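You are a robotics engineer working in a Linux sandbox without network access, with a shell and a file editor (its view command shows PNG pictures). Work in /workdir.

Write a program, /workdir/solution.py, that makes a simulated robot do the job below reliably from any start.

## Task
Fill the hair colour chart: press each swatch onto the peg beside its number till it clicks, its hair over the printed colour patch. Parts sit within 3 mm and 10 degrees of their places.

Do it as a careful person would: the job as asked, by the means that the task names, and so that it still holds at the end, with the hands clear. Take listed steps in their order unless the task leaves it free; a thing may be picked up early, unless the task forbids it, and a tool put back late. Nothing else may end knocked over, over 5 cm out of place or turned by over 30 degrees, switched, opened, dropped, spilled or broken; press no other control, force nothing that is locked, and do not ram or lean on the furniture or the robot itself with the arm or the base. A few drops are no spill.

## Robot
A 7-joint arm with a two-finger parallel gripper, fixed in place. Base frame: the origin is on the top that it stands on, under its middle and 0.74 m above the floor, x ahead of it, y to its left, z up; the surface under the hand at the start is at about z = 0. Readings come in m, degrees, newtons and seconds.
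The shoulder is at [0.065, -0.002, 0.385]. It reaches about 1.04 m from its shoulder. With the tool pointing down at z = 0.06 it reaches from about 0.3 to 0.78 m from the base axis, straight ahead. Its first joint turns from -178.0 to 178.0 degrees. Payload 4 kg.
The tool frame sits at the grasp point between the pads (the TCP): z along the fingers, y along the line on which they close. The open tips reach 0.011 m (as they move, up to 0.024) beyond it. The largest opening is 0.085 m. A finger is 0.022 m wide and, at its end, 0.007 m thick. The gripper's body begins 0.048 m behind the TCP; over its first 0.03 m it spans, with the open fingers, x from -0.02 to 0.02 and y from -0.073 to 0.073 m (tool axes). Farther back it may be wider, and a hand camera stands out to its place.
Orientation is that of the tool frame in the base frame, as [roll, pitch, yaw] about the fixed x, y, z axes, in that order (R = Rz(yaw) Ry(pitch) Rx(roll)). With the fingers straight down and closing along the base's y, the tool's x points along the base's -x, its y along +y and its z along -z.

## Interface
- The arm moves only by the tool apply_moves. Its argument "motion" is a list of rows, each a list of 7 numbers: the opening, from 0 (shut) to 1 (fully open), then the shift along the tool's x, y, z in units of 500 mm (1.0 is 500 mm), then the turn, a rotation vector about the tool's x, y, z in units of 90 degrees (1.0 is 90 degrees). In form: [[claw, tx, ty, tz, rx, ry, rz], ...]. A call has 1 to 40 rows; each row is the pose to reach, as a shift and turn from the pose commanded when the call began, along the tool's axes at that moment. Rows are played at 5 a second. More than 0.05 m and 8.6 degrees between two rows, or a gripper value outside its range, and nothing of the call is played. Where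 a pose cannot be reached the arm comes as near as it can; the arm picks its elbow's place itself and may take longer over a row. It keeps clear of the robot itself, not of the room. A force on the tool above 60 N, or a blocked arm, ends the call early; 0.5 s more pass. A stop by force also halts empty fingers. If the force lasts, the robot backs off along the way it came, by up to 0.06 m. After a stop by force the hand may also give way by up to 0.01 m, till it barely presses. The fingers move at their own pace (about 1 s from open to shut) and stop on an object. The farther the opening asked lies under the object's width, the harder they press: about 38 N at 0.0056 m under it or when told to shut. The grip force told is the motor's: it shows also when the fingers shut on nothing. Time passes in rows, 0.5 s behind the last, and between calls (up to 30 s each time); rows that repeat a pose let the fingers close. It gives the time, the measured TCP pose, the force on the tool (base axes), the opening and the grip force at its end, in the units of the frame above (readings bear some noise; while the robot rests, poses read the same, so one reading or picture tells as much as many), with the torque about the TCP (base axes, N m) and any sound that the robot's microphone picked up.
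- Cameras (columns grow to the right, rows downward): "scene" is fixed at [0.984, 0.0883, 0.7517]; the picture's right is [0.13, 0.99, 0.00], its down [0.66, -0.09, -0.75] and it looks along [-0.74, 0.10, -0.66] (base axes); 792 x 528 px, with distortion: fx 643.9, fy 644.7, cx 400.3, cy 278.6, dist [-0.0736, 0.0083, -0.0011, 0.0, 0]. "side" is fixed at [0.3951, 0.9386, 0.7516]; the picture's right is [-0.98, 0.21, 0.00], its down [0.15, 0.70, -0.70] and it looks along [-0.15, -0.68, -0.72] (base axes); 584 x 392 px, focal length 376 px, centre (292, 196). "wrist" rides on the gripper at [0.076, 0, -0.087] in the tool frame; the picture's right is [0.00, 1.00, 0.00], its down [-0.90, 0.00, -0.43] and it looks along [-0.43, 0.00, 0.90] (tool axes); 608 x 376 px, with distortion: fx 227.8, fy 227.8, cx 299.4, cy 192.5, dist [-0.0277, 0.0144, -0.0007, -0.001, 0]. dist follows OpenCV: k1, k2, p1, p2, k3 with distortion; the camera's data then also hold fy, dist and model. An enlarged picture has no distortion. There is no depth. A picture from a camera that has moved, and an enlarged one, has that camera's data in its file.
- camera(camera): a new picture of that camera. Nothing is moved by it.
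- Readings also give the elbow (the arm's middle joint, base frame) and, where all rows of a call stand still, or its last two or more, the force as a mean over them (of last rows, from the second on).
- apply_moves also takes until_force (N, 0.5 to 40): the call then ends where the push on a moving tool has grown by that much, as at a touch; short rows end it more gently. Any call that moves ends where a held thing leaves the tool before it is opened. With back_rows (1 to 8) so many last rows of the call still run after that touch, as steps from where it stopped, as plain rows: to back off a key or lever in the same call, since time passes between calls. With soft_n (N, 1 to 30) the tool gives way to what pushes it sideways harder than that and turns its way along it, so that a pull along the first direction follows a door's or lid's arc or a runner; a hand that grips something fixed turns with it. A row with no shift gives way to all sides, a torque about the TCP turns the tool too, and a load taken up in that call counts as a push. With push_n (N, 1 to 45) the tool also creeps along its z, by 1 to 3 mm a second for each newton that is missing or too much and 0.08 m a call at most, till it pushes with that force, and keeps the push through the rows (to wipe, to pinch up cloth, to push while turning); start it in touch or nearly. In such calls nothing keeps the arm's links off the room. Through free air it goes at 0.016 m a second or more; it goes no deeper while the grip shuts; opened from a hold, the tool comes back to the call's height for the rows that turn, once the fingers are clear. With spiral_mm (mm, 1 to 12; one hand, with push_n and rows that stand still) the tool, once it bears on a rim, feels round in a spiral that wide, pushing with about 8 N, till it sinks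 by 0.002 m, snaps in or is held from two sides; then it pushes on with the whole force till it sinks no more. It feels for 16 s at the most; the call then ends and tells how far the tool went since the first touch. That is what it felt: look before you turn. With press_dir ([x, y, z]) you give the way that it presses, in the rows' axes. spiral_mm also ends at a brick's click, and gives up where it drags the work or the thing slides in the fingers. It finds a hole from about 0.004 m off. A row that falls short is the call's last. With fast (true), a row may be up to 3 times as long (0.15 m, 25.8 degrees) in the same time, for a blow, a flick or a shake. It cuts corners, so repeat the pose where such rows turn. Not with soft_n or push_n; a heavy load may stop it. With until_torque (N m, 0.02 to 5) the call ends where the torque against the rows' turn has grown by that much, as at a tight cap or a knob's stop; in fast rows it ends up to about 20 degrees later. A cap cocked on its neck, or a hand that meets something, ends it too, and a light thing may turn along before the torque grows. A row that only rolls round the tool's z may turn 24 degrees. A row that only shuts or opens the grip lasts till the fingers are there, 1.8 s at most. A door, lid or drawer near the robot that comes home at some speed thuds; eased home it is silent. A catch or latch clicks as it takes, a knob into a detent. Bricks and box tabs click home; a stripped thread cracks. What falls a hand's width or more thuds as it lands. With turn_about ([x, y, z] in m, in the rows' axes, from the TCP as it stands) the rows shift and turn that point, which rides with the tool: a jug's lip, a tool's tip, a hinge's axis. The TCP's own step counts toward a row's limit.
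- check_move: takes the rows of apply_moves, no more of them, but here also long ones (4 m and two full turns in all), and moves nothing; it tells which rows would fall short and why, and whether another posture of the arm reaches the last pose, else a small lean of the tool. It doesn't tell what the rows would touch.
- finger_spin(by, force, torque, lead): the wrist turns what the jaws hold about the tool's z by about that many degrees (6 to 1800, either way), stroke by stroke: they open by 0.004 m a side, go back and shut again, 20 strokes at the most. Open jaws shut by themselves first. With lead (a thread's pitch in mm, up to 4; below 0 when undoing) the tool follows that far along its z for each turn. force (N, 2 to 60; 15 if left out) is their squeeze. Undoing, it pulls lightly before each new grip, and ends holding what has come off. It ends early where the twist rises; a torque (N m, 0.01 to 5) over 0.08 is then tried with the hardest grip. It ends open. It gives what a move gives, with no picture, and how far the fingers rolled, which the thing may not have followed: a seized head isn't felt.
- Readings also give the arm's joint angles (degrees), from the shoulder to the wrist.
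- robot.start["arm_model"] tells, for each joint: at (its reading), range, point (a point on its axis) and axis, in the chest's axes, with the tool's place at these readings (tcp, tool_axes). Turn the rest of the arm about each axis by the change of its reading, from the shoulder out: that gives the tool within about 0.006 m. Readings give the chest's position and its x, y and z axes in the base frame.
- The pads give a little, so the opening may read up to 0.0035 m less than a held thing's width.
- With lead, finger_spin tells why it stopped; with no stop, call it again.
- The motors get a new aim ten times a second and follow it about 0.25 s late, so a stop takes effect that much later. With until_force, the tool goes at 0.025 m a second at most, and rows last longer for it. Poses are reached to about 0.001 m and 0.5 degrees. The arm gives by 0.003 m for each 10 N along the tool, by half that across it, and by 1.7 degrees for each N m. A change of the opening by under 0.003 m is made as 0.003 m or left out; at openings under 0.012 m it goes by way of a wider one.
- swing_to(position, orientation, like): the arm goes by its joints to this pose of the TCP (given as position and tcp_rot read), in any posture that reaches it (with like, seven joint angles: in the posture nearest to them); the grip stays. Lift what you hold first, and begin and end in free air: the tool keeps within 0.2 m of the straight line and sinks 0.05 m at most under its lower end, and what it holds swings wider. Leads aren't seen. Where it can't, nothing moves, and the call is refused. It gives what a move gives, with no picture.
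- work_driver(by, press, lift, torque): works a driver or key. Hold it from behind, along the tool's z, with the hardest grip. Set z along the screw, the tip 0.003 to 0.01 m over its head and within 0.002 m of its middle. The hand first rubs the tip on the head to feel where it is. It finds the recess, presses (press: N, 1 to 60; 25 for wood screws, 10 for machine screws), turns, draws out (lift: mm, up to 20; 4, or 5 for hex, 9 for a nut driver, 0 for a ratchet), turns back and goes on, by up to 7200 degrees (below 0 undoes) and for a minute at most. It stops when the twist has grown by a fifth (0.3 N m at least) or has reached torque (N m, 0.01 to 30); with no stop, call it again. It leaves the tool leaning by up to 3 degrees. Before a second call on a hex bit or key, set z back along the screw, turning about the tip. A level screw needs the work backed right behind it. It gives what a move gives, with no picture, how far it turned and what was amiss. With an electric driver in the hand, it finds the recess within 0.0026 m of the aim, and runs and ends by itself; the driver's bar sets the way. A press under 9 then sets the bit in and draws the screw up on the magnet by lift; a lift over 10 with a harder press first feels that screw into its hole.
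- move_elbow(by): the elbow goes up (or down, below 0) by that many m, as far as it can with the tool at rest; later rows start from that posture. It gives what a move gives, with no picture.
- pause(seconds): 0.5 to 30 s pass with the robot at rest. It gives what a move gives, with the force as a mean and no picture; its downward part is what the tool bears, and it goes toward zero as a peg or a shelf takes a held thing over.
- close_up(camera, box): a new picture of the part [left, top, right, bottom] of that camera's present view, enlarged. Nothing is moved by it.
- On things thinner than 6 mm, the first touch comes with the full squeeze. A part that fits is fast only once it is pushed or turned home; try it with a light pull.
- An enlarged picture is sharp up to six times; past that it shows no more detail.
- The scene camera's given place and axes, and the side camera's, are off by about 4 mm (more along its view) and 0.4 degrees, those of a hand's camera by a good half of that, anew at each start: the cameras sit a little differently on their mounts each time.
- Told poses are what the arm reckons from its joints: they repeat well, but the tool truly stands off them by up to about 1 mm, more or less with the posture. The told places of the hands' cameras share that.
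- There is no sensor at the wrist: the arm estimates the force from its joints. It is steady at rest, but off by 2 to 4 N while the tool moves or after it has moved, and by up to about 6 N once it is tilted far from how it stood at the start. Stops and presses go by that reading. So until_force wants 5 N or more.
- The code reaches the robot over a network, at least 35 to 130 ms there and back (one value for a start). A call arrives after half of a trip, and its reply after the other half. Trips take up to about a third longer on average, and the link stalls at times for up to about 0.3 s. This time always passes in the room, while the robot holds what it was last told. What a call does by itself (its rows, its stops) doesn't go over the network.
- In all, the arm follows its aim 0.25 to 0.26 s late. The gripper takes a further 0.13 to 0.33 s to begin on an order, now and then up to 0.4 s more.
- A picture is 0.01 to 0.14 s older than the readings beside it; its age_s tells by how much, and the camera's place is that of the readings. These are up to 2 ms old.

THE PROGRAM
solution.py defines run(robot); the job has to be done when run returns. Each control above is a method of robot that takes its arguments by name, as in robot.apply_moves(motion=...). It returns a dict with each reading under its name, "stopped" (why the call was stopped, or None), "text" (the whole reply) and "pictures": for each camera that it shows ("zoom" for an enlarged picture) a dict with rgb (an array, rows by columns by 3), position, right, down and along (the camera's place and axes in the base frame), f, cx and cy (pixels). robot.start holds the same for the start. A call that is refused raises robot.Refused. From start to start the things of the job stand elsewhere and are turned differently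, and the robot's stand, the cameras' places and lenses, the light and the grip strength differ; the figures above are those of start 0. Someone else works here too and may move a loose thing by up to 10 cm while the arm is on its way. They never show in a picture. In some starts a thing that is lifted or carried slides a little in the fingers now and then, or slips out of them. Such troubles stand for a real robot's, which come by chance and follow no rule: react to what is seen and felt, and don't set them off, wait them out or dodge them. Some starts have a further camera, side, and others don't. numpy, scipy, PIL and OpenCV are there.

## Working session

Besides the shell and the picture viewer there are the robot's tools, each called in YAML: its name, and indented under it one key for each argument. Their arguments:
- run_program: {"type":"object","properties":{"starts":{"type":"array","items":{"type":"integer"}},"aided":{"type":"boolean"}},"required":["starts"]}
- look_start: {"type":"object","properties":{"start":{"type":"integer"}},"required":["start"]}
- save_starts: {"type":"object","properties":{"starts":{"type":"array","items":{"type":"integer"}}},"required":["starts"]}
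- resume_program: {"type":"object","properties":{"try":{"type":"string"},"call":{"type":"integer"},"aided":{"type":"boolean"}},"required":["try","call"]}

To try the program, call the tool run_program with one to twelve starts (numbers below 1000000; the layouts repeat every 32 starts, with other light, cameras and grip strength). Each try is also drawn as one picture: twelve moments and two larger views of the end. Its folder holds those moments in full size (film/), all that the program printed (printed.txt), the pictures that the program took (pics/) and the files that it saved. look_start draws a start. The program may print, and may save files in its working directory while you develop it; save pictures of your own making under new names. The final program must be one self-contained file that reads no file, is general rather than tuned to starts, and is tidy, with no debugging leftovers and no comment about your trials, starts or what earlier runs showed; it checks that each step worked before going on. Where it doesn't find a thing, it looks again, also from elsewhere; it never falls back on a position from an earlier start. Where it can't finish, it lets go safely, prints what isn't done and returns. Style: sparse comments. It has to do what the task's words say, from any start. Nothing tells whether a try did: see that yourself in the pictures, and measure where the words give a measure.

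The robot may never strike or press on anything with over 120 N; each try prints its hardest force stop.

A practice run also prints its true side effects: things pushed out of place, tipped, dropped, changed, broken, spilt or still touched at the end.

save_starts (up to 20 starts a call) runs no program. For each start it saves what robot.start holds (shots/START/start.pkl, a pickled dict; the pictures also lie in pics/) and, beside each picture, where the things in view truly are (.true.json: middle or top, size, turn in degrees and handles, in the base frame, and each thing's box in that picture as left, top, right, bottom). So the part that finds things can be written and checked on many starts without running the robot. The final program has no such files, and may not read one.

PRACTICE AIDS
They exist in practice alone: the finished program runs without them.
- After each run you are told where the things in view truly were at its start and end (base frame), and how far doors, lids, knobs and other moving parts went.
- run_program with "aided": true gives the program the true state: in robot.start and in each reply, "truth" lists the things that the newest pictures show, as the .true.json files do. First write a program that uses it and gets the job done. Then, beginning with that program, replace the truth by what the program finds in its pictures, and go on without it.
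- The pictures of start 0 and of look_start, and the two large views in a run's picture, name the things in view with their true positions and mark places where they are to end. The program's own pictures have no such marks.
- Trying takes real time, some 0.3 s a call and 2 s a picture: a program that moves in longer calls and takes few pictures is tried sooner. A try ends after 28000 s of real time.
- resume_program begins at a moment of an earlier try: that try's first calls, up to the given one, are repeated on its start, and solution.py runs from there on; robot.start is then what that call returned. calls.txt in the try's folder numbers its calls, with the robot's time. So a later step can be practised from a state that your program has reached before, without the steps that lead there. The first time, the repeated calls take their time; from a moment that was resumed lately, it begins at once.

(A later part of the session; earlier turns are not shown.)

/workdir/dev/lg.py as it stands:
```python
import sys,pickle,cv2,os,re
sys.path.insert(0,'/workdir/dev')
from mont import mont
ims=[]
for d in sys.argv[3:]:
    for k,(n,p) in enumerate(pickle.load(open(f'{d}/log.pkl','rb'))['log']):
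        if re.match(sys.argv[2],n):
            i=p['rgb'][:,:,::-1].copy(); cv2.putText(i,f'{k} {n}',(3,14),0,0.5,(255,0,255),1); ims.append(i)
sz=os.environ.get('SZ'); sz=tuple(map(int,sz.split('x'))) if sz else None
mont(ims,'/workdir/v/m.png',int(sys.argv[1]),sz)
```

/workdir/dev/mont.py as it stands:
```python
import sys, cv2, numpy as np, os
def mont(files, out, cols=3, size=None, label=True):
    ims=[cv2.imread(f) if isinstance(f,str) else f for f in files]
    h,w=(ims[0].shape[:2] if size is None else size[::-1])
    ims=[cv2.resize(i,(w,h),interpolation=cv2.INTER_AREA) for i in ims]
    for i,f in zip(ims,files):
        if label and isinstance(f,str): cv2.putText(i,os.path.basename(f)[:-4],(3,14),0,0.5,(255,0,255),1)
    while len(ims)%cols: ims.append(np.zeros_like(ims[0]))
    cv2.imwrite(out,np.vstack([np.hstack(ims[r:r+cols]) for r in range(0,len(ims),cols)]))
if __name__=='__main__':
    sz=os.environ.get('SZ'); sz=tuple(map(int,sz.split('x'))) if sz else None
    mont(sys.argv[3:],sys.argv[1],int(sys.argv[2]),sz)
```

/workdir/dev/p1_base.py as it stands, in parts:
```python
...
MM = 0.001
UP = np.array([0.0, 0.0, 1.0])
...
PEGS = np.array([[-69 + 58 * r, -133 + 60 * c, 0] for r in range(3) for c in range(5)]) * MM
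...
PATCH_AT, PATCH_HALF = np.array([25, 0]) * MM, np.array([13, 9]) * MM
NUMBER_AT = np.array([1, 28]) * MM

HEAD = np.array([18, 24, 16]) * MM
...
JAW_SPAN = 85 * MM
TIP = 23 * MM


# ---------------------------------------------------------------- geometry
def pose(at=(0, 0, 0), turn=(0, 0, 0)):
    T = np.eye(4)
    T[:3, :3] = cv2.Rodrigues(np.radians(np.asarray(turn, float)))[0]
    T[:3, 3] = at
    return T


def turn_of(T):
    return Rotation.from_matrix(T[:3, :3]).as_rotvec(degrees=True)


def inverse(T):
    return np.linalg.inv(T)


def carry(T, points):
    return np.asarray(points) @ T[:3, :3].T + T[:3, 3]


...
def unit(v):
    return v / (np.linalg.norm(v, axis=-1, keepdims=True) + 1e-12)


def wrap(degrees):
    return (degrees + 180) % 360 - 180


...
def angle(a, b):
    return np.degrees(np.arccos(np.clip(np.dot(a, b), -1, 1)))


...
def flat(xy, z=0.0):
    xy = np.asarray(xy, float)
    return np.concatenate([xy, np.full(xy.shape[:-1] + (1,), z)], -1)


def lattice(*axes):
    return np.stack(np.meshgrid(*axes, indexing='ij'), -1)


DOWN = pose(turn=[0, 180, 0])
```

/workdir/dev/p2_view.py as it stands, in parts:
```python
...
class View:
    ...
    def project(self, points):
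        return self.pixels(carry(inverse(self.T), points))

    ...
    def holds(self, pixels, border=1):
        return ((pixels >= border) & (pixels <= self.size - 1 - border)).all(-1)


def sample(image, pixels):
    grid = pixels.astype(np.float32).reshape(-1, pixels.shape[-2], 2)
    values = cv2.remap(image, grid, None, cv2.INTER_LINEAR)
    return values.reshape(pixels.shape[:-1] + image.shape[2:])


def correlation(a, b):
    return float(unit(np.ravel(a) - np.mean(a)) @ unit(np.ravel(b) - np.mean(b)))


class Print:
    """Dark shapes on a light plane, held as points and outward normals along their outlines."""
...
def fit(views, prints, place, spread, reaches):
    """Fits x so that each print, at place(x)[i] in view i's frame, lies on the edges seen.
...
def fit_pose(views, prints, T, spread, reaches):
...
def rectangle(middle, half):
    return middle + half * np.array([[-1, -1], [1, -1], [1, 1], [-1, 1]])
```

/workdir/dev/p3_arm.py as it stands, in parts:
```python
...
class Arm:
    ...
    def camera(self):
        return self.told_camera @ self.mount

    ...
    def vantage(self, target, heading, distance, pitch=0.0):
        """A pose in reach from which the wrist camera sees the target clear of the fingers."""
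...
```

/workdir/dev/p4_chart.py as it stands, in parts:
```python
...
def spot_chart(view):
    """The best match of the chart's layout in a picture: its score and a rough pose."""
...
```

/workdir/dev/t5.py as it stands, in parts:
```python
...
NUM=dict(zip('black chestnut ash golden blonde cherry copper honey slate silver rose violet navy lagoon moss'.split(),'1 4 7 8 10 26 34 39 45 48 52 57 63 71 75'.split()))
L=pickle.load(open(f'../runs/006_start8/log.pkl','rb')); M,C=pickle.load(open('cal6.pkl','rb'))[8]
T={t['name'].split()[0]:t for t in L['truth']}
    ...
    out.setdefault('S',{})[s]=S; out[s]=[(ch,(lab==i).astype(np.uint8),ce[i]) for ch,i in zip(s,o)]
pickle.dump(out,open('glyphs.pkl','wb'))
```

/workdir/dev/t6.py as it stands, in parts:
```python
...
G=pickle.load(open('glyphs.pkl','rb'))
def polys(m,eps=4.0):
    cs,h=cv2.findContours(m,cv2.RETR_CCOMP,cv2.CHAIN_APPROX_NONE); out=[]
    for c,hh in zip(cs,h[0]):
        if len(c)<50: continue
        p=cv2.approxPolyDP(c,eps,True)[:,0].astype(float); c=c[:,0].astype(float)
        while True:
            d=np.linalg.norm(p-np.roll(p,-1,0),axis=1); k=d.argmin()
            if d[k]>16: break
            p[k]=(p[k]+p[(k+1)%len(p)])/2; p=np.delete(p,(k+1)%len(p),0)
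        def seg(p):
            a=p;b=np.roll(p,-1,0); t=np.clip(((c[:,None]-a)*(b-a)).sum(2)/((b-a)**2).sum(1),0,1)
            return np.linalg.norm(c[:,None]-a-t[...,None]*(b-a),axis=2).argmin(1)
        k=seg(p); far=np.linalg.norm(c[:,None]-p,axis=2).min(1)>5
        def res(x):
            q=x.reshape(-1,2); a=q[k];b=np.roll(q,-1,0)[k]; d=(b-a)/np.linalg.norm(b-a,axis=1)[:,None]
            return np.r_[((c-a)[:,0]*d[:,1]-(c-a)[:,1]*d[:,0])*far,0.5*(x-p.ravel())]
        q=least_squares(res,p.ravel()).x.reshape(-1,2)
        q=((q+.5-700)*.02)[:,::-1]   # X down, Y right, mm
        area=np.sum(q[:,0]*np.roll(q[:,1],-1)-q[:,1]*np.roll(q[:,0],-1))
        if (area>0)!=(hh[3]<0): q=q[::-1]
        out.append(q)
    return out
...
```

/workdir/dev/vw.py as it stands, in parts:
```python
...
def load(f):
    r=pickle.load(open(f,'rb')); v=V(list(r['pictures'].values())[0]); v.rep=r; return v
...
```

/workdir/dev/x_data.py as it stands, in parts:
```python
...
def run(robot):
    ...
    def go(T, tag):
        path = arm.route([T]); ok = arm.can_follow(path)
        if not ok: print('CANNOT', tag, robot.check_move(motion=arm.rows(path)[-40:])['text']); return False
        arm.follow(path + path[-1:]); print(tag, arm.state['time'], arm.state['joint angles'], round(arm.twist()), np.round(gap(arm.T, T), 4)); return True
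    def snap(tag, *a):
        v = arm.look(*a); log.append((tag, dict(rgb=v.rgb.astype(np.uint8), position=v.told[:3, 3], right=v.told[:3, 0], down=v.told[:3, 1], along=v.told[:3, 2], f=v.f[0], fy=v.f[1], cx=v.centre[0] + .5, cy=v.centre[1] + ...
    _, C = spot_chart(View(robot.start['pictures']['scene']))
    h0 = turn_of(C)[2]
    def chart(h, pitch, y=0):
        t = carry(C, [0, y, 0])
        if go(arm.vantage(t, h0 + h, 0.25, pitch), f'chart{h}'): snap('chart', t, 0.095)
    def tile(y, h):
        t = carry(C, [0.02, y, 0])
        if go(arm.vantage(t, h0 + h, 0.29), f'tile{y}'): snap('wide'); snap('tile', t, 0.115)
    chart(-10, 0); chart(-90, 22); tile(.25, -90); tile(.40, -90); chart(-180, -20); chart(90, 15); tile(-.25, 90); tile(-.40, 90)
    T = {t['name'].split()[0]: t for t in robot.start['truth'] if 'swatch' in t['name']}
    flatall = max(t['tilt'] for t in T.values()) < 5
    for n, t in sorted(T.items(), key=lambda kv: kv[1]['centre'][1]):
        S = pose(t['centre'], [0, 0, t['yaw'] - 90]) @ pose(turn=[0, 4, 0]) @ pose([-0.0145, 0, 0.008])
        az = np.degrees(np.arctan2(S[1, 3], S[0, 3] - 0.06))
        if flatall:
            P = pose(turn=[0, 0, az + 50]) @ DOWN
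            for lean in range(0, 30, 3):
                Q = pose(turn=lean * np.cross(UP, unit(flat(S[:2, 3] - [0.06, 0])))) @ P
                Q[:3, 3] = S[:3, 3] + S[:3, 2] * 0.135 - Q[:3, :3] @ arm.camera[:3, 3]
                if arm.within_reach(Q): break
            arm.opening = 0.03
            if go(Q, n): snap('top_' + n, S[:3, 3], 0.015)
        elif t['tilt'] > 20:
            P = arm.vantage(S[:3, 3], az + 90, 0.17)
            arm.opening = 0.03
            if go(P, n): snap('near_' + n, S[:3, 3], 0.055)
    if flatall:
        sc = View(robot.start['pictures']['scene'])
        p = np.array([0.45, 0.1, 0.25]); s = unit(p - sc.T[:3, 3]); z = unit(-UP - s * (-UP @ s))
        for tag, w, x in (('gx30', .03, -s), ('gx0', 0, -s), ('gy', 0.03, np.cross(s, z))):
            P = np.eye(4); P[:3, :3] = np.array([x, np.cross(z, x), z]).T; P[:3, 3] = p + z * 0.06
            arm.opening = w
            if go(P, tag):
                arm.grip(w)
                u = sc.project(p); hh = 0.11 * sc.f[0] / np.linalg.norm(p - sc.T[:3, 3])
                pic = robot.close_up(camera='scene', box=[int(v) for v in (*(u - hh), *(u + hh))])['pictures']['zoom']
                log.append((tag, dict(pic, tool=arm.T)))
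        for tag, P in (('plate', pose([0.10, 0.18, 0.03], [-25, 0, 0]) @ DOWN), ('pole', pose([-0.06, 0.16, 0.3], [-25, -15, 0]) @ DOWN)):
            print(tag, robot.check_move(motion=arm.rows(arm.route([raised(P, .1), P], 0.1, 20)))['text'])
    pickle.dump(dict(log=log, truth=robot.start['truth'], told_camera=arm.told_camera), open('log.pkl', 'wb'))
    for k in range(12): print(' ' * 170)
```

```bash
cd /workdir && python3 - <<'EOF'
s=open('dev/x_data.py').read()
a=s.index("    flatall = max"); b=s.index("    pickle.dump")
s=s[:a]+'''    arm.opening = 0.03
    if T['honey']['tilt'] > 80:
        p = np.array(T['honey']['centre']) + [0.015, 0, 0] * np.array(0)
        for h, pitch in ((150, -15), (90, 35), (45, 35), (-90, 35)):
            P = arm.vantage(p, h, 0.2, pitch)
            if P is not None and go(P, f'o{h}'): snap('near_honey', p, 0.05)
    else:
        for n in ('cherry', 'blonde', 'navy', 'ash'):
            t = T[n]
            S = pose(t['centre'], [0, 0, t['yaw'] - 90]) @ pose(turn=[0, 4, 0]) @ pose([-0.0155, 0, 0.008])
            Q = pose(turn=[0, 0, 150]) @ DOWN
            Q[:3, 3] = S[:3, 3] + S[:3, 2] * 0.135 - Q[:3, :3] @ arm.camera[:3, 3]
            if go(Q, n): snap('top_' + n, S[:3, 3], 0.015)
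            Q[:3, 3] = S[:3, 3] + [0, 0, 0.033] + Q[:3, 0] * 0.012
            if go(Q, n): snap('obl_' + n, S[:3, 3], 0.015)
        sc = View(robot.start['pictures']['side'])
        p = np.array([0.40, 0.25, 0.25]); s = unit(p - sc.T[:3, 3]); z = unit(-UP - s * (-UP @ s))
        for tag, w, x in (('gy', 0.03, np.cross(s, z)), ('gy', 0.03, -np.cross(s, z))):
            P = np.eye(4); P[:3, :3] = np.array([x, np.cross(z, x), z]).T; P[:3, 3] = p + z * 0.07
            if go(P, tag):
                u = sc.project(p); hh = 0.12 * sc.f[0] / np.linalg.norm(p - sc.T[:3, 3])
                pic = robot.close_up(camera='side', box=[max(0, int(v)) for v in (*(u - hh), *(u + hh))])['pictures']['zoom']
                log.append((tag, dict(pic, tool=arm.T))); break
        r = robot.move_elbow(by=0.2); print(r['text'])
'''+s[b:]
s=s.replace("tile(.25, -90); tile(.40, -90); ","").replace("; tile(-.25, 90); tile(-.40, 90)","").replace("print(' ' * 170)","print('.' * 170)")
open('dev/x_data2.py','w').write(s)
EOF
cat dev/p1_base.py dev/p2_view.py dev/p3_arm.py dev/p4_chart.py dev/x_data2.py > solution.py
```

```text
(no output)
```

run_program:
  starts: [4,19]
  aided: true

```text
start 4: the program ran to its end; ended at 34 s after 40 calls; force stops 0; side effects: none; picture: runs/007_start4/film.png
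truly, at the start (base frame, m): black hair swatch middle [0.324, -0.182, 0.015], turned -39.0 degrees; chestnut hair swatch middle [0.358, -0.02, 0.012], turned 147.0 degrees; ash hair swatch middle [0.244, 0.471, 0.016], turned 82.0 degrees; golden hair swatch middle [0.301, 0.006, 0.016], turned -9.0 degrees; blonde hair swatch middle [0.318, 0.562, 0.016], turned -91.0 degrees; cherry hair swatch middle [0.3, 0.405, 0.016], turned 113.0 degrees; copper hair swatch middle [0.174, 0.458, 0.016], turned 167.0 degrees; honey hair swatch middle [0.196, -0.045, 0.016], turned 95.0 degrees; slate hair swatch middle [0.21, -0.097, 0.016], turned 179.0 degrees; silver hair swatch middle [0.196, 0.52, 0.016], turned 82.0 degrees; rose hair swatch middle [0.14, -0.157, 0.014], turned 27.0 degrees; violet hair swatch middle [0.196, 0.009, 0.016], turned 88.0 degrees; navy hair swatch middle [0.286, 0.523, 0.016], turned 95.0 degrees; lagoon hair swatch middle [0.316, -0.088, 0.016], turned -76.0 degrees; moss hair swatch middle [0.196, 0.589, 0.016], turned -71.0 degrees; hair colour chart middle [0.245, 0.21, 0.019], turned 90.0 degrees
truly, at the end (base frame, m): black hair swatch middle [0.324, -0.182, 0.015], turned -39.0 degrees; chestnut hair swatch middle [0.358, -0.02, 0.012], turned 147.0 degrees; ash hair swatch middle [0.244, 0.471, 0.016], turned 82.0 degrees; golden hair swatch middle [0.301, 0.006, 0.016], turned -9.0 degrees; blonde hair swatch middle [0.318, 0.562, 0.016], turned -91.0 degrees; cherry hair swatch middle [0.3, 0.405, 0.016], turned 113.0 degrees; copper hair swatch middle [0.174, 0.458, 0.016], turned 167.0 degrees; honey hair swatch middle [0.196, -0.045, 0.016], turned 95.0 degrees; slate hair swatch middle [0.21, -0.097, 0.016], turned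 179.0 degrees; silver hair swatch middle [0.196, 0.52, 0.016], turned 82.0 degrees; rose hair swatch middle [0.14, -0.157, 0.014], turned 27.0 degrees; violet hair swatch middle [0.196, 0.009, 0.016], turned 88.0 degrees; navy hair swatch middle [0.286, 0.523, 0.016], turned 95.0 degrees; lagoon hair swatch middle [0.316, -0.088, 0.016], turned -76.0 degrees; moss hair swatch middle [0.196, 0.589, 0.016], turned -71.0 degrees; hair colour chart middle [0.245, 0.21, 0.019], turned 90.0 degrees
2, -115.4] -114 [0.0004 0.2714]
time: 33.7
position: [0.4449, 0.268, 0.1995]
tcp_rot: [-136.3, 0.2, -68.8]
ft_force: [-0.2, -1.4, -0.6]
ft_torque: [0.05, -0.22, 0.28]
width: 0.0299
gripper_force: 0.1
joint angles: [62.1, 34.6, 22.5, 141.0, -9.7, -33.9, -106.7]
elbow: [0.178, 0.2099, 0.73]
out of reach, approached as far as the arm can: row 1
chest position: [-0.0002, -0.0, 0.3849]
chest axes: [[1.0, 0.0, 0.0], [0.0, 1.0, 0.0], [0.0, 0.0, 1.0]]
..........................................................................................................................................................................
..........................................................................................................................................................................
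..........................................................................................................................................................................
..........................................................................................................................................................................
..........................................................................................................................................................................
..........................................................................................................................................................................
..........................................................................................................................................................................
..........................................................................................................................................................................
..........................................................................................................................................................................
..........................................................................................................................................................................
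..........................................................................................................................................................................
..........................................................................................................................................................................

start 19: the program ran to its end; ended at 22 s after 23 calls; force stops 0; side effects: none; picture: runs/007_start19/film.png
truly, at the start (base frame, m): black hair swatch middle [0.386, -0.107, 0.016], turned 93.0 degrees; chestnut hair swatch middle [0.456, 0.006, 0.013], turned 68.0 degrees; ash hair swatch middle [0.419, 0.506, 0.016], turned 141.0 degrees; golden hair swatch middle [0.386, 0.061, 0.016], turned 95.0 degrees; blonde hair swatch middle [0.386, 0.629, 0.016], turned 93.0 degrees; cherry hair swatch middle [0.341, 0.449, 0.016], turned -88.0 degrees; copper hair swatch middle [0.296, 0.517, 0.016], turned 93.0 degrees; honey hair swatch middle [0.231, -0.034, 0.011], turned -75.0 degrees; slate hair swatch middle [0.316, -0.07, 0.016], turned 44.0 degrees; silver hair swatch middle [0.224, 0.587, 0.011], turned -34.0 degrees; rose hair swatch middle [0.266, -0.138, 0.016], turned -156.0 degrees; violet hair swatch middle [0.316, 0.04, 0.016], turned 4.0 degrees; navy hair swatch middle [0.386, 0.573, 0.016], turned 95.0 degrees; lagoon hair swatch middle [0.416, -0.062, 0.016], turned -77.0 degrees; moss hair swatch middle [0.296, 0.63, 0.016], turned 95.0 degrees; hair colour chart middle [0.345, 0.26, 0.019], turned 90.0 degrees
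truly, at the end (base frame, m): black hair swatch middle [0.386, -0.107, 0.016], turned 93.0 degrees; chestnut hair swatch middle [0.456, 0.006, 0.013], turned 68.0 degrees; ash hair swatch middle [0.419, 0.506, 0.016], turned 141.0 degrees; golden hair swatch middle [0.386, 0.061, 0.016], turned 95.0 degrees; blonde hair swatch middle [0.386, 0.629, 0.016], turned 93.0 degrees; cherry hair swatch middle [0.341, 0.449, 0.016], turned -88.0 degrees; copper hair swatch middle [0.296, 0.517, 0.016], turned 93.0 degrees; honey hair swatch middle [0.231, -0.034, 0.011], turned -75.0 degrees; slate hair swatch middle [0.316, -0.07, 0.016], turned 44.0 degrees; silver hair swatch middle [0.224, 0.587, 0.011], turned -34.0 degrees; rose hair swatch middle [0.266, -0.138, 0.016], turned -156.0 degrees; violet hair swatch middle [0.316, 0.04, 0.016], turned 4.0 degrees; navy hair swatch middle [0.386, 0.573, 0.016], turned 95.0 degrees; lagoon hair swatch middle [0.416, -0.062, 0.016], turned -77.0 degrees; moss hair swatch middle [0.296, 0.63, 0.016], turned 95.0 degrees; staff t-shirt middle [0.494, -0.288, 0.05], its own corners (two of the hem, then the upper outer ends) [[0.451, -0.388, 0.006], [0.469, -0.355, 0.005], [0.534, -0.385, 0.035], [0.519, -0.385, 0.008]], the middle of its top edge [0.516, -0.23, 0.082], 12% lying open
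128.0, -58.4, 36.8, -66.5] -122 [0.0011 0.2236]
o150 16.1 [22.3, 35.9, 31.2, 141.6, -30.5, 28.9, 7.7] -28 [0.0006 0.1876]
o90 18.9 [-31.7, 45.3, 31.7, 137.3, -51.6, 51.7, 21.8] -35 [0.0008 0.4612]
o45 21.3 [-22.8, 44.3, 40.8, 143.1, -65.8, 52.0, -14.8] -88 [0.0005 0.4206]
CANNOT o-90 would fall short: row 23 (row 23: joint 4 at its end (1 is at the shoulder); short by 0.002 m and 203.0 degrees; another posture of the arm reaches the last pose)
..........................................................................................................................................................................
..........................................................................................................................................................................
..........................................................................................................................................................................
..........................................................................................................................................................................
..........................................................................................................................................................................
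..........................................................................................................................................................................
..........................................................................................................................................................................
..........................................................................................................................................................................
..........................................................................................................................................................................
..........................................................................................................................................................................
..........................................................................................................................................................................
..........................................................................................................................................................................
```

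```bash
cd /workdir; for d in runs/007*; do grep -v '^\.*$' $d/printed.txt | tail -n +6; done;  python3 dev/lg.py 3 'gy|near|obl_bl' runs/007*
```

```text
o150 16.1 [22.3, 35.9, 31.2, 141.6, -30.5, 28.9, 7.7] -28 [0.0006 0.1876]
o90 18.9 [-31.7, 45.3, 31.7, 137.3, -51.6, 51.7, 21.8] -35 [0.0008 0.4612]
o45 21.3 [-22.8, 44.3, 40.8, 143.1, -65.8, 52.0, -14.8] -88 [0.0005 0.4206]
CANNOT o-90 would fall short: row 23 (row 23: joint 4 at its end (1 is at the shoulder); short by 0.002 m and 203.0 degrees; another posture of the arm reaches the last pose)
cherry 17.9 [67.4, 49.4, -2.5, 101.6, 3.9, 29.0, -102.5] -99 [0.0019 0.1414]
cherry 19.4 [55.3, 50.9, -4.9, 104.2, 7.9, 25.3, -95.4] -89 [0.0009 0.4472]
blonde 21.5 [70.2, 63.9, -3.1, 62.5, 3.1, 53.6, -103.3] -102 [0.0014 0.3606]
blonde 23.1 [60.8, 64.7, -4.6, 64.5, 5.4, 51.0, -96.1] -93 [0.0006 0.1414]
navy 24.9 [72.8, 58.2, -3.1, 76.8, 3.7, 44.9, -107.0] -105 [0.0012 0.2236]
navy 26.6 [64.7, 58.5, -3.4, 80.8, 4.3, 41.0, -99.7] -97 [0.0007 0.2236]
ash 28.2 [75.6, 53.1, -3.0, 91.1, 3.9, 35.9, -110.7] -108 [0.0013 0.1733]
ash 29.6 [66.5, 53.5, -3.5, 95.4, 5.0, 31.2, -102.8] -99 [0.0006 0.2   ]
gy 32.4 [67.8, 35.9, 30.5, 141.2, -2.0, -33.2, -115.4] -114 [0.0004 0.2714]
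time: 33.7
position: [0.4449, 0.268, 0.1995]
tcp_rot: [-136.3, 0.2, -68.8]
ft_force: [-0.2, -1.4, -0.6]
ft_torque: [0.05, -0.22, 0.28]
width: 0.0299
gripper_force: 0.1
joint angles: [62.1, 34.6, 22.5, 141.0, -9.7, -33.9, -106.7]
elbow: [0.178, 0.2099, 0.73]
out of reach, approached as far as the arm can: row 1
chest position: [-0.0002, -0.0, 0.3849]
chest axes: [[1.0, 0.0, 0.0], [0.0, 1.0, 0.0], [0.0, 0.0, 1.0]]
```

View /workdir/v/m.png

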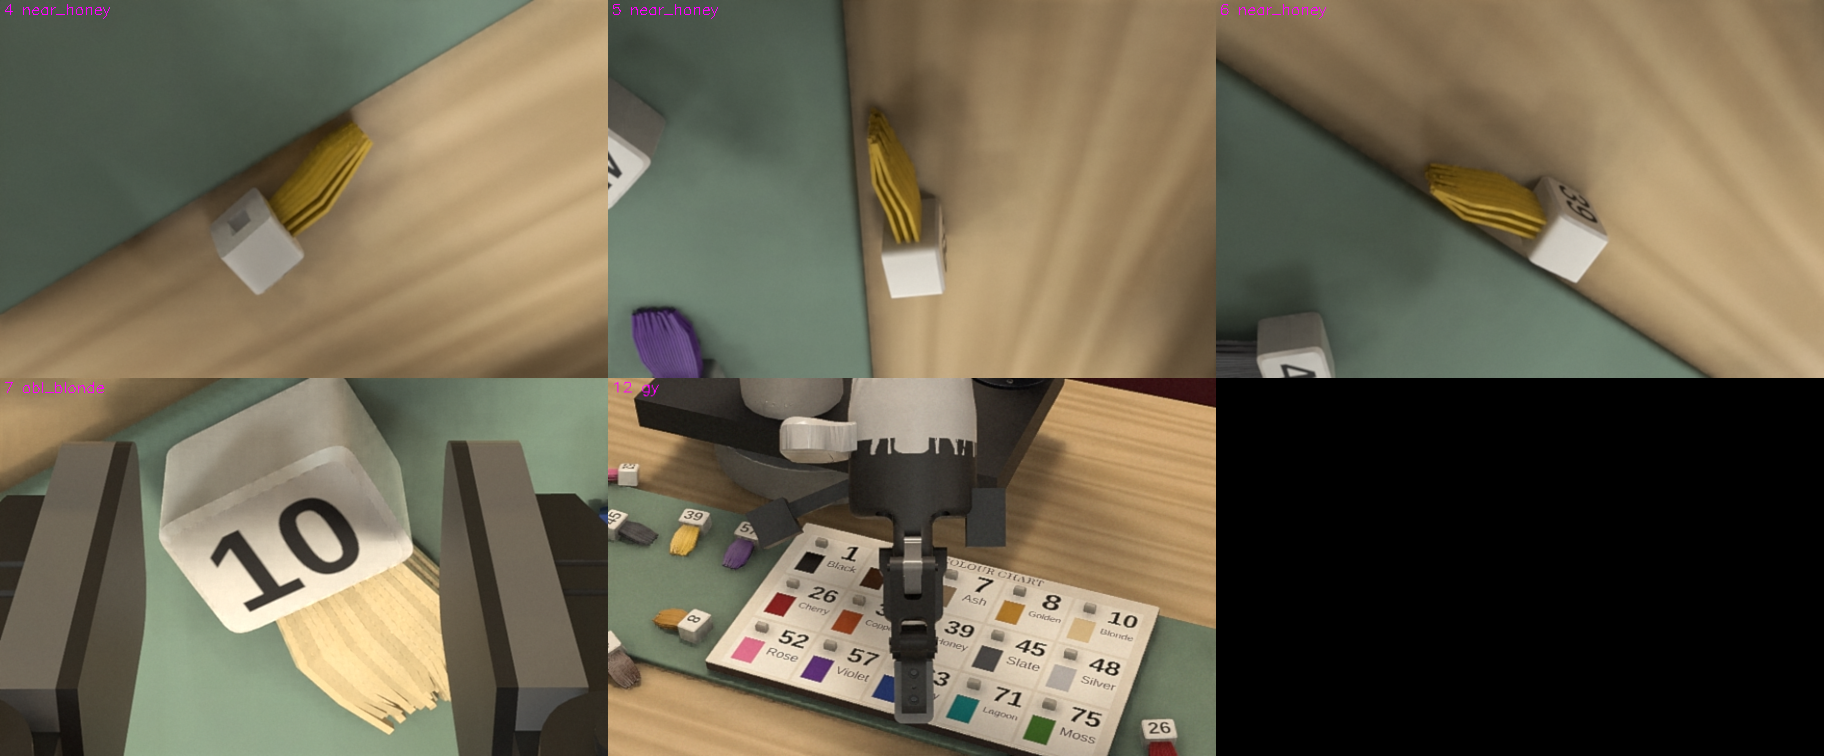

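```bash
cd /workdir/dev; python3 - <<'EOF'
s=open('t5.py').read()
s=s.replace("L=pickle.load(open(f'../runs/006_start8/log.pkl','rb')); M,C=pickle.load(open('cal6.pkl','rb'))[8]","L=pickle.load(open(f'../runs/007_start4/log.pkl','rb')); M,C=pickle.load(open('cal6.pkl','rb'))[4]").replace("glyphs.pkl","glyphs4.pkl")
open('t5b.py','w').write(s)
s=open('t6.py').read()
s=s.replace("def polys","G4=pickle.load(open('glyphs4.pkl','rb')); G['10']=G4['10']\ndef polys").replace("src={","src={'0':('10',1),").replace("eps=4.0","eps=5.5")
open('t6.py','w').write(s)
EOF
python3 t5b.py; python3 t6.py
cat > t7.py <<'EOF'
exec(open('p1_base.py').read()+open('p2_view.py').read()+open('p4_chart.py').read())
import pickle
np.set_printoptions(suppress=True,linewidth=160)
NUM=dict(zip('black chestnut ash golden blonde cherry copper honey slate silver rose violet navy lagoon moss'.split(),'1 4 7 8 10 26 34 39 45 48 52 57 63 71 75'.split()))
font,exact=pickle.load(open('font.pkl','rb')); cal=pickle.load(open('cal6.pkl','rb'))
def text(s): return [(q+[0,(k-(len(s)-1)/2)*8.6])*MM for k,d in enumerate(s) for q in font[d]]
def aff(x): 
    A=pose([x[0],x[1],0]); A[0,0]+=x[2]; A[1,1]+=x[3]; return A
tab={}
for run,st,gf in (('006_start8',8,'glyphs.pkl'),('007_start4',4,'glyphs4.pkl')):
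    L=pickle.load(open(f'../runs/{run}/log.pkl','rb')); M,C=cal[st]; SS=pickle.load(open(gf,'rb'))['S']
    for n,p in L['log']:
        if n.startswith('top_'):
            s=NUM[n[4:]]; v=View(p,M); pr=Print(text(s),.4*MM); B=inverse(v.T)@SS[s]
            x,h=fit([v],[pr],lambda x:[B@pose(turn=[0,0,x[4]])@aff(x)],[.001,.001,.05,.05,1],np.array([.7,.5,.4])*MM)
            print(s,np.round(x[:2]*1e3,2),np.round(x[2:4]*100,2),round(x[4],2),h,len(pr.points)); tab.setdefault(s,x[:4])
        if n.startswith('obl_'):
            s=NUM[n[4:]]; v=View(p,M)
            for nm,o in (('gen',text(s)),('aff',[q*(1+tab[s][2:])+tab[s][:2] for q in text(s)]),('exact',[q*MM for q in exact[s]])):
                pr=Print(o,.4*MM); T,h=fit_pose([v],[pr],SS[s],[.005]*3+[10]*3,np.array([1,.7,.5,.4])*MM)
                D=inverse(SS[s])@T; print('   ',s,nm,np.round(D[:3,3]*1e3,2),np.round(turn_of(D),2),h,len(pr.points))
pickle.dump(tab,open('tab.pkl','wb'))
L=pickle.load(open(f'../runs/006_start8/log.pkl','rb')); M,C=cal[8]
vs=[View(p,M) for n,p in L['log'] if n=='chart']
for s,peg in zip(NUM.values(),PEGS):
    k=1.8 if len(s)==1 else 1.42; pr=Print([q*k for q in text(s)],.8*MM); B=C@pose(peg+flat(NUMBER_AT))
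    x,h=fit(vs,[pr]*4,lambda x:[inverse(v.T)@B@aff(x) for v in vs],[.001,.001,.05,.05],np.array([1.5,1.2,1.2])*MM)
    print(s,np.round(x[:2]*1e3,2),np.round(k*(1+x[2:4]),3),h,len(pr.points))
EOF
python3 t7.py
```

```text
26 25.06 0.26 [('2', [-4.42, 0.28], [-8.22, -0.84, -5.42, 5.3]), ('6', [3.94, 0.15], [0.36, 7.78, -5.42, 5.4])]
10 25.24 0.23 [('1', [-4.45, 0.59], [-7.8, -0.66, -5.32, 5.32]), ('0', [4.05, -0.04], [0.42, 7.68, -5.44, 5.42])]
63 25.11 0.24 [('6', [-4.62, 0.03], [-8.16, -0.8, -5.54, 5.3]), ('3', [4.53, 0.01], [0.22, 7.78, -5.54, 5.4])]
7 25.07 0.26 [('7', [0.03, -1.25], [-3.86, 3.58, -5.44, 5.42])]
{'0': [17, 15], '1': [11], '2': [28], '3': [44], '4': [11, 4], '5': [30], '6': [30, 13], '7': [13], '8': [31, 11, 12], '9': [31, 14]}
52 [ 0.02 -0.02] [-0.55  0.13] 0.02 [258] 258
1 [ 0.01 -0.17] [ 0.19 -0.58] 0.03 [106] 106
45 [-0.   -0.01] [ 0.02 -0.12] -0.02 [259] 259
71 [-0.01 -0.06] [0.3  1.25] -0.04 [201] 201
39 [0.01 0.01] [-0.04 -0.2 ] 0.14 [263] 263
4 [0.05 0.09] [0.71 1.52] 0.01 [123] 123
57 [-0.   -0.04] [0.03 0.85] 0.04 [231] 231
8 [-0.    0.07] [ 0.05 -0.18] 0.14 [142] 142
26 [0.   0.01] [-0.03 -0.26] 0.01 [255] 255
34 [-0.02  0.02] [-0.54 -0.21] 0.31 [253] 253
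7 [0.05 0.02] [1.39 2.3 ] 0.13 [95] 95
48 [0.01 0.02] [-0.09 -0.56] 0.06 [265] 265
63 [-0.06  0.01] [-0.01 -0.32] -0.66 [263] 263
75 [-0.01 -0.04] [0.12 0.67] -0.05 [231] 231
26 [0.02 0.02] [ 0.02 -0.35] 0.01 [255] 255
    26 gen [-0.18  0.32 -0.28] [-0.35 -0.15  0.07] [255] 255
    26 aff [-0.14  0.24 -0.17] [-0.18 -0.25  0.  ] [254] 254
    26 exact [-0.14  0.24 -0.16] [-0.22 -0.31  0.01] [254] 254
10 [ 0.01 -0.1 ] [-1.18  1.89] 0.2 [224] 228
    10 gen [-0.93  0.23  0.97] [-1.09  1.73 -0.6 ] [226] 228
    10 aff [ 0.12 -0.24 -0.51] [-0.19 -0.2   0.09] [227] 228
    10 exact [ 0.11 -0.23 -0.51] [-0.03 -0.22 -0.05] [225] 225
63 [-0.04  0.02] [ 0.06 -0.49] -0.66 [263] 263
    63 gen [-0.2  -0.21 -0.17] [-0.9  -0.46 -0.42] [263] 263
    63 aff [-0.02 -0.33  0.07] [-0.73 -0.66 -0.5 ] [261] 261
    63 exact [-0.26 -0.13 -0.42] [-0.23 -0.24 -0.  ] [261] 261
7 [0.05 0.03] [1.41 2.18] 0.1 [95] 95
    7 gen [ 1.33 -0.77  2.35] [ 0.11 -1.19 -0.08] [95] 95
    7 aff [-0.13 -0.12 -0.12] [-0.31 -0.58  0.12] [97] 97
    7 exact [ 0.02 -0.19  0.15] [ 0.03 -0.66 -0.04] [96] 96
1 [0.03 0.45] [1.794 1.8  ] [95 93 95  0] 95
4 [0.03 0.67] [1.804 1.811] [109 110 110 108] 110
7 [-0.    0.53] [1.808 1.814] [85 85 85 85] 85
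8 [-0.12  0.6 ] [1.784 1.769] [116 111 127 123] 127
10 [-0.03  0.42] [1.408 1.437] [ 76   0 160  90] 161
26 [0.   0.79] [1.416 1.413] [181 181 181   0] 181
34 [-0.1   0.47] [1.383 1.42 ] [168 180 180 176] 180
39 [-0.04  0.54] [1.408 1.418] [171 183 186 183] 187
45 [-0.3   0.54] [1.405 1.4  ] [129 170 181 184] 184
48 [0.1  0.61] [1.409 1.414] [189   0 188  91] 190
52 [0.04 0.7 ] [1.411 1.421] [178 180 183   0] 183
57 [-0.18  0.43] [1.409 1.418] [150 163 162 163] 163
63 [-0.07  0.54] [1.407 1.413] [139 182 185 185] 186
71 [-0.11  0.37] [1.409 1.389] [ 95 124 141 141] 142
75 [-0.01  0.45] [1.41  1.408] [155   0 163  77] 163
```

```bash
cd /workdir/dev; cat > mkfont.py <<'EOF'
import pickle,numpy as np,textwrap
font,_=pickle.load(open('font.pkl','rb')); tab=pickle.load(open('tab.pkl','rb'))
o=["# The typeface at its size on a swatch: outlines of x,y points in 0.05 mm, holes after '|'.","FIGURES = {"]
for d in '0123456789':
    s=' | '.join(' '.join(f'{int(round(x*20))},{int(round(y*20))}' for x,y in q) for q in font[d])
    L=textwrap.wrap(s,86,break_on_hyphens=False)
    for k,l in enumerate(L): o.append((f"    '{d}': " if k==0 else ' '*9)+"'"+l+(" '" if k<len(L)-1 else "',"))
o+=['}','FIGURE_PITCH = 8.6 * MM','CHART_TYPE_SCALE = {1: 1.8, 2: 1.41}','',
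"# Each label is set a little differently: extra height and width (%), and shift to the right (mm).","LABEL_SETTING = {"]
it=[f"'{s}':@({tab[s][2]*100+0:.1f},@{tab[s][3]*100:.1f},@{tab[s][1]*1000:.2f}),".replace('-0.0,','0.0,') for s in sorted(tab,key=int)]
o+=['    '+l.replace('@',' ') for l in textwrap.wrap(' '.join(it),90,break_on_hyphens=False)]+['}','']
open('p1_font.txt','w').write('\n'.join(o))
EOF
python3 mkfont.py; python3 - <<'EOF'
s=open('p1_base.py').read()
s=s.replace("TIP = 23 * MM\n","TIP = 23 * MM\n\n"+open('p1_font.txt').read()).replace("np.array([1, 28])","np.array([0.95, 28.55])")
open('p1_base.py','w').write(s)
EOF
cat > p5_label.py <<'EOF'
# ---------------------------------------------------------------- the swatches

def typeset(number):
    outlines = []
    for k, figure in enumerate(number):
        for text in FIGURES[figure].split('|'):
            points = np.array([p.split(',') for p in text.split()], float) * 0.05 * MM
            outlines.append(points + [0, (k - (len(number) - 1) / 2) * FIGURE_PITCH])
    return outlines


def render(outlines, half, step):
    """The ink on a grid round the origin, and the grid's points."""
    count = np.round(np.asarray(half) / step).astype(int)
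    canvas = np.zeros(4 * (2 * count + 1), np.uint8)
    corners = [np.round(((o / step + count) * 4 + 1.5)[:, ::-1] * 16).astype(np.int32)
               for o in outlines]
    cv2.fillPoly(canvas, corners, 1, shift=4)
    ink = cv2.resize(canvas.astype(np.float32), None, fx=0.25, fy=0.25, interpolation=cv2.INTER_AREA)
    return ink, flat(lattice(*(np.arange(-n, n + 1) * step for n in count)))


def signature(ink, blob):
    """A blob's middle and stretch, and the spectrum of the ink on rings once that is undone."""
    values, vectors = np.linalg.eigh(np.cov(blob.T))
    stretch = vectors * np.sqrt(np.maximum(values, 1e-6)) @ vectors.T
    turns = np.radians(np.arange(0, 360, 3))
    rings = np.linspace(0.3, 2.3, 11)[:, None, None] * np.stack([np.cos(turns), np.sin(turns)], -1)
    seen = sample(ink, (blob.mean(0) + rings @ stretch)[..., ::-1])
    seen = (seen - seen.mean()) * np.sqrt(rings[:, :1, 0])
    return blob.mean(0), stretch, np.fft.rfft(seen / (np.linalg.norm(seen) + 1e-9))


def tint(colour, paper):
    return np.log(colour / np.maximum(paper, 1) + 0.05)


class Label(Print):
    """The number on a swatch's head, and the colour that its hair should have."""
    ON_HEAD = pose([0, 0, HEAD[2]])
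    HAIR = lattice([19, 23, 27, 31], [-4, 0, 4], [7]).reshape(-1, 3) * MM

    def __init__(self, number, colour):
        taller, wider, shift = LABEL_SETTING.get(number, (0, 0, 0))
        super().__init__([o * [1 + taller / 100, 1 + wider / 100] + [0, shift * MM]
                          for o in typeset(number)], 0.5 * MM)
        self.number, self.colour = number, colour
        step = 0.3 * MM
        ink, self.grid = render(self.outlines, HEAD[:2] / 2 - 1.8 * MM, step)
        self.ink = cv2.GaussianBlur(ink, (0, 0), 1.2)
        middle, stretch, self.spectrum = signature(self.ink, np.argwhere(ink > 0.5))
        self.middle, self.stretch = self.grid[0, 0] + flat(middle * step), stretch * step

    def poses(self, view, middle, affine):
        """The two poses, mirrored about the line of sight, that give this shape in the view."""
        spots = middle + np.vstack([[0, 0], affine.T * MM])
        rays = unit(view.rays(spots[:, ::-1]))
        slopes = (rays[1:] - rays[0]) / MM
        sides, sizes, _ = np.linalg.svd(slopes)
        sink = np.sqrt(1 - (sizes[1] / sizes[0]) ** 2) * sides[:, 1]
        for sign in (1, -1):
            x, y = slopes / sizes[0] + sign * np.outer(sink, rays[0])
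            turn = turn_of(np.column_stack([x, y, np.cross(x, y)]))
            yield view.T @ pose(rays[0] / sizes[0], turn) @ pose(-self.middle)

    def likeness(self, view, T):
        seen = sample(view.white, view.project(carry(T, self.grid)))
        seen = cv2.GaussianBlur(seen, (0, 0), 0.8)
        paper = cv2.morphologyEx(seen, cv2.MORPH_CLOSE, np.ones((17, 17), np.uint8))
        return correlation(-seen / (paper + 5), self.ink)

    def colour_miss(self, view, T):
        pixels = view.project(carry(T @ inverse(self.ON_HEAD), self.HAIR))
        pixels = pixels[view.holds(pixels)]
        if len(pixels) < 3:
            return 0.35
        paper = np.percentile(sample(view.rgb, view.project(carry(T, self.grid[::3, ::3]))), 75, (0, 1))
        miss = tint(np.median(sample(view.rgb, pixels), 0), paper) - self.colour
        return np.linalg.norm(miss - miss.mean()) + 0.3 * abs(miss.mean())


class Sighting:
    """A swatch in one view, with the one or two poses that fit, each with its likeness."""

    def __init__(self, label, view, fits):
        fits = sorted(fits, key=lambda f: -f[0])
        self.number, self.likeness = label.number, fits[0][0]
        self.options = [(score, T @ inverse(Label.ON_HEAD)) for score, T in fits]
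        self.colour_miss = min(label.colour_miss(view, T) for _, T in fits)
        self.merit = self.likeness - 0.1 * self.colour_miss
        self.at = fits[0][1][:3, 3]
        self.sight = unit(self.at - view.T[:3, 3])
        self.grain = np.linalg.norm(self.at - view.T[:3, 3]) / view.f[0]
        self.T = self.options[0][1]


def ink_blobs(view, level):
    """The picture's ink, and the blobs and pairs of blobs that have the size of a number."""
    def per_mm(pixels):
        sinking = np.maximum(-(view.rays(pixels) @ view.T[2, :3]), 0.05)
        return view.f[0] * MM * sinking / (view.T[2, 3] - level)

    scale = per_mm(view.size / 2)[0]
    kernel = np.ones((2 * int(2.6 * scale + 1) + 1,) * 2, np.uint8)
    smooth = cv2.GaussianBlur(view.rgb.mean(2), (0, 0), max(0.4, 0.15 * scale))
    ink = 1 - (smooth + 8) / (cv2.morphologyEx(smooth, cv2.MORPH_CLOSE, kernel) + 8)
    mask = ink > np.maximum(0.5 * cv2.dilate(ink, kernel), 0.13)
    _, parts, stats, middles = cv2.connectedComponentsWithStats(mask.astype(np.uint8))
    middles = np.nan_to_num(middles)
    scales = per_mm(middles)
    areas, lengths = stats[:, 4] / scales ** 2, stats[:, 2:4].max(1) / scales
    blobs = {}
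    for k in np.flatnonzero((areas > 6) & (areas < 170) & (lengths < 30) & (stats[:, 4] > 12)):
        left, top, width, height = stats[k, :4]
        blobs[k] = np.argwhere(parts[top:top + height, left:left + width] == k) + [top, left]
    pairs = [np.vstack([blobs[a], blobs[b]]) for a, b in itertools.combinations(blobs, 2)
             if np.hypot(*(middles[a] - middles[b])) < 12.5 * scales[a]]
    return cv2.GaussianBlur(ink, (0, 0), 0.25 * scale), list(blobs.values()) + pairs


def read_labels(view, labels, level, heights):
    """Swatches whose labels show in the view, near the height level and within heights."""
    ink, blobs = ink_blobs(view, level)
    spectra = np.conj([label.spectrum for label in labels])
    eye = view.T[:3, 3]
    found = []
    for blob in blobs:
        middle, stretch, spectrum = signature(ink, blob)
        match = np.fft.irfft((spectra * spectrum).sum(1))
        peaks = ((match == ndimage.maximum_filter1d(match, 15, mode='wrap'))
                 & (match > max(0.62, match.max() - 0.12)))
        for k, turn in sorted(np.argwhere(peaks), key=lambda p: -match[tuple(p)])[:3]:
            label, fits = labels[k], []
            affine = stretch @ pose(turn=[0, 0, 3 * turn])[:2, :2] @ inverse(label.stretch)
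            for T in label.poses(view, middle, affine):
                factor = (eye[2] - np.clip(T[2, 3], *heights)) / max(eye[2] - T[2, 3], MM)
                T[:3, 3] = eye + factor * (T[:3, 3] - eye)
                if abs(factor - 1) < 0.15 and label.likeness(view, T) > 0.6:
                    T, _ = fit_pose([view], [label], T, [6 * MM] * 3 + [15] * 3,
                                    np.array([1.4, 1.1, 1.1]) * MM)
                    fits.append((label.likeness(view, T), T))
            fits = [(score, T) for score, T in fits
                    if score > 0.84 and heights[0] - 8 * MM < T[2, 3] < heights[1] + 8 * MM]
            if fits:
                found.append(Sighting(label, view, fits))
    best = []
    for s in sorted(found, key=lambda s: -s.merit):
        if s.merit > 0.83 and all(s.number != o.number and np.linalg.norm(s.at - o.at) > 12 * MM
                                  for o in best):
            best.append(s)
    return best


EOF
cat >> p4_chart.py <<'EOF'
def patch_outline(peg):
    return rectangle(peg[:2] + PATCH_AT, PATCH_HALF)


def number_outlines(number):
    return [o * CHART_TYPE_SCALE[len(number)] for o in typeset(number)]


def calibrate(views, chart):
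    """The wrist camera's offset from its told pose, the chart's pose, and the points that fit."""
    def place(x):
        mount, T = pose(x[:3], x[3:6]), chart @ pose(x[6:9], x[9:])
        return [inverse(view.told @ mount) @ T for view in views]

    patches = Print([patch_outline(peg) for peg in PEGS], 2.9 * MM)
    x, hits = fit(views, [patches] * len(views), place,
                  [4 * MM] * 3 + [0.4] * 3 + [10 * MM, 10 * MM, 3 * MM, 0.1, 0.1, 3],
                  np.array([8, 8, 5, 3, 1.5, 1.5]) * MM)
    return pose(x[:3], x[3:6]), chart @ pose(x[6:9], x[9:]), hits


def read_chart(views, chart):
    """A Label for each peg, from the number and the patch beside it; None where unreadable."""
    numbers = [str(n) for n in range(1, 100)]
    drawn = [render(number_outlines(n), np.array([11, 14]) * MM, 0.5 * MM) for n in numbers]
    inks = np.array([cv2.GaussianBlur(ink, (0, 0), 1).ravel() for ink, _ in drawn])
    inks = unit(inks - inks.mean(1, keepdims=True))
    grid = drawn[0][1]
    labels = []
    for peg in PEGS:
        scores, colours = [], []
        for view in views:
            text = view.project(carry(chart, peg + flat(NUMBER_AT) + grid))
            patch = view.project(carry(chart, peg + flat(PATCH_AT) + 0.45 * grid))
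            if view.holds(text).all() and view.holds(patch).all():
                seen = sample(view.white, text).ravel()
                scores.append(inks @ unit(seen.mean() - seen))
                colours.append(tint(np.median(sample(view.rgb, patch), (0, 1)),
                                    np.percentile(sample(view.rgb, text), 75, (0, 1))))
        readable = scores and np.max(scores) > 0.85
        labels.append(Label(numbers[np.max(scores, 0).argmax()], np.median(colours, 0))
                      if readable else None)
    return labels


EOF
cat > t8.py <<'EOF'
exec(''.join(open(f).read() for f in ('p1_base.py','p2_view.py','p4_chart.py','p5_label.py')))
import pickle,time,sys
np.set_printoptions(suppress=True,linewidth=160)
NUM=dict(zip('1 4 7 8 10 26 34 39 45 48 52 57 63 71 75'.split(),'black chestnut ash golden blonde cherry copper honey slate silver rose violet navy lagoon moss'.split()))
for run in sys.argv[1:]:
    L=pickle.load(open(f'../runs/{run}/log.pkl','rb')); TR={t['name'].split()[0]:t for t in L['truth']}
    vs=[View(p) for n,p in L['log'] if n=='chart']
    M,C,h=calibrate(vs,spot_chart(vs[0])[1])
    labels=read_chart([View(p,M) for n,p in L['log'] if n=='chart'],C); print(run,[l and l.number for l in labels])
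    seen=set(); st=[]
    for k,(n,p) in enumerate(L['log']):
        if n[0]=='g': continue
        t=time.process_time(); ss=read_labels(View(p,M),labels,0.023,(0.01,0.055)); dt=time.process_time()-t
        o=[]
        for s in ss:
            tr=TR[NUM[s.number]]
            e=[(np.linalg.norm(carry(T,[.0155,0,.008])-tr['centre'])*1e3,abs(angle(T[:3,2],UP)-tr['tilt']),sc) for sc,T in s.options]
            j=int(np.argmin([a+b/3 for a,b,_ in e]))
            o.append(f"{s.number}({s.likeness:.2f} c{s.colour_miss:.2f} {e[j][0]:.0f}mm {e[j][1]:.0f}d{'*%.3f'%(e[0][2]-e[j][2]) if j and e[0][1]>e[1][1]+5 else ''})")
            if n=='tile': seen.add(s.number)
        if not n.startswith('top') and (ss or n!='chart'): print(' ',k,n,f'{dt:.2f}s',' '.join(o))
    print('  missing',set(NUM)-seen)
EOF
python3 t8.py 006_start19 006_start23 007_start19
```

```text
006_start19 ['1', '4', '7', '8', '10', '26', '34', '39', '45', '48', '52', '57', '63', '71', '75']
  2 wide 0.02s 
  3 tile 0.02s 
  4 wide 0.02s 
  5 tile 0.02s 
  8 wide 0.02s 
  9 tile 0.02s 
  10 wide 0.02s 
  11 tile 0.02s 
  12 near_rose 0.02s 
  13 near_honey 0.03s 
  14 near_silver 0.02s 
  missing {'1', '63', '4', '10', '75', '52', '34', '8', '48', '57', '45', '39', '71', '26', '7'}
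006_start23 ['1', '4', '7', '8', None, '26', '34', '39', '45', None, '52', '57', '63', '71', None]Traceback (most recent call last):
  File "/workdir/dev/t8.py", line 13, in <module>
    t=time.process_time(); ss=read_labels(View(p,M),labels,0.023,(0.01,0.055)); dt=time.process_time()-t
                              ~~~~~~~~~~~^^^^^^^^^^^^^^^^^^^^^^^^^^^^^^^^^^^^^
  File "<string>", line 466, in read_labels
AttributeError: 'NoneType' object has no attribute 'spectrum'
```

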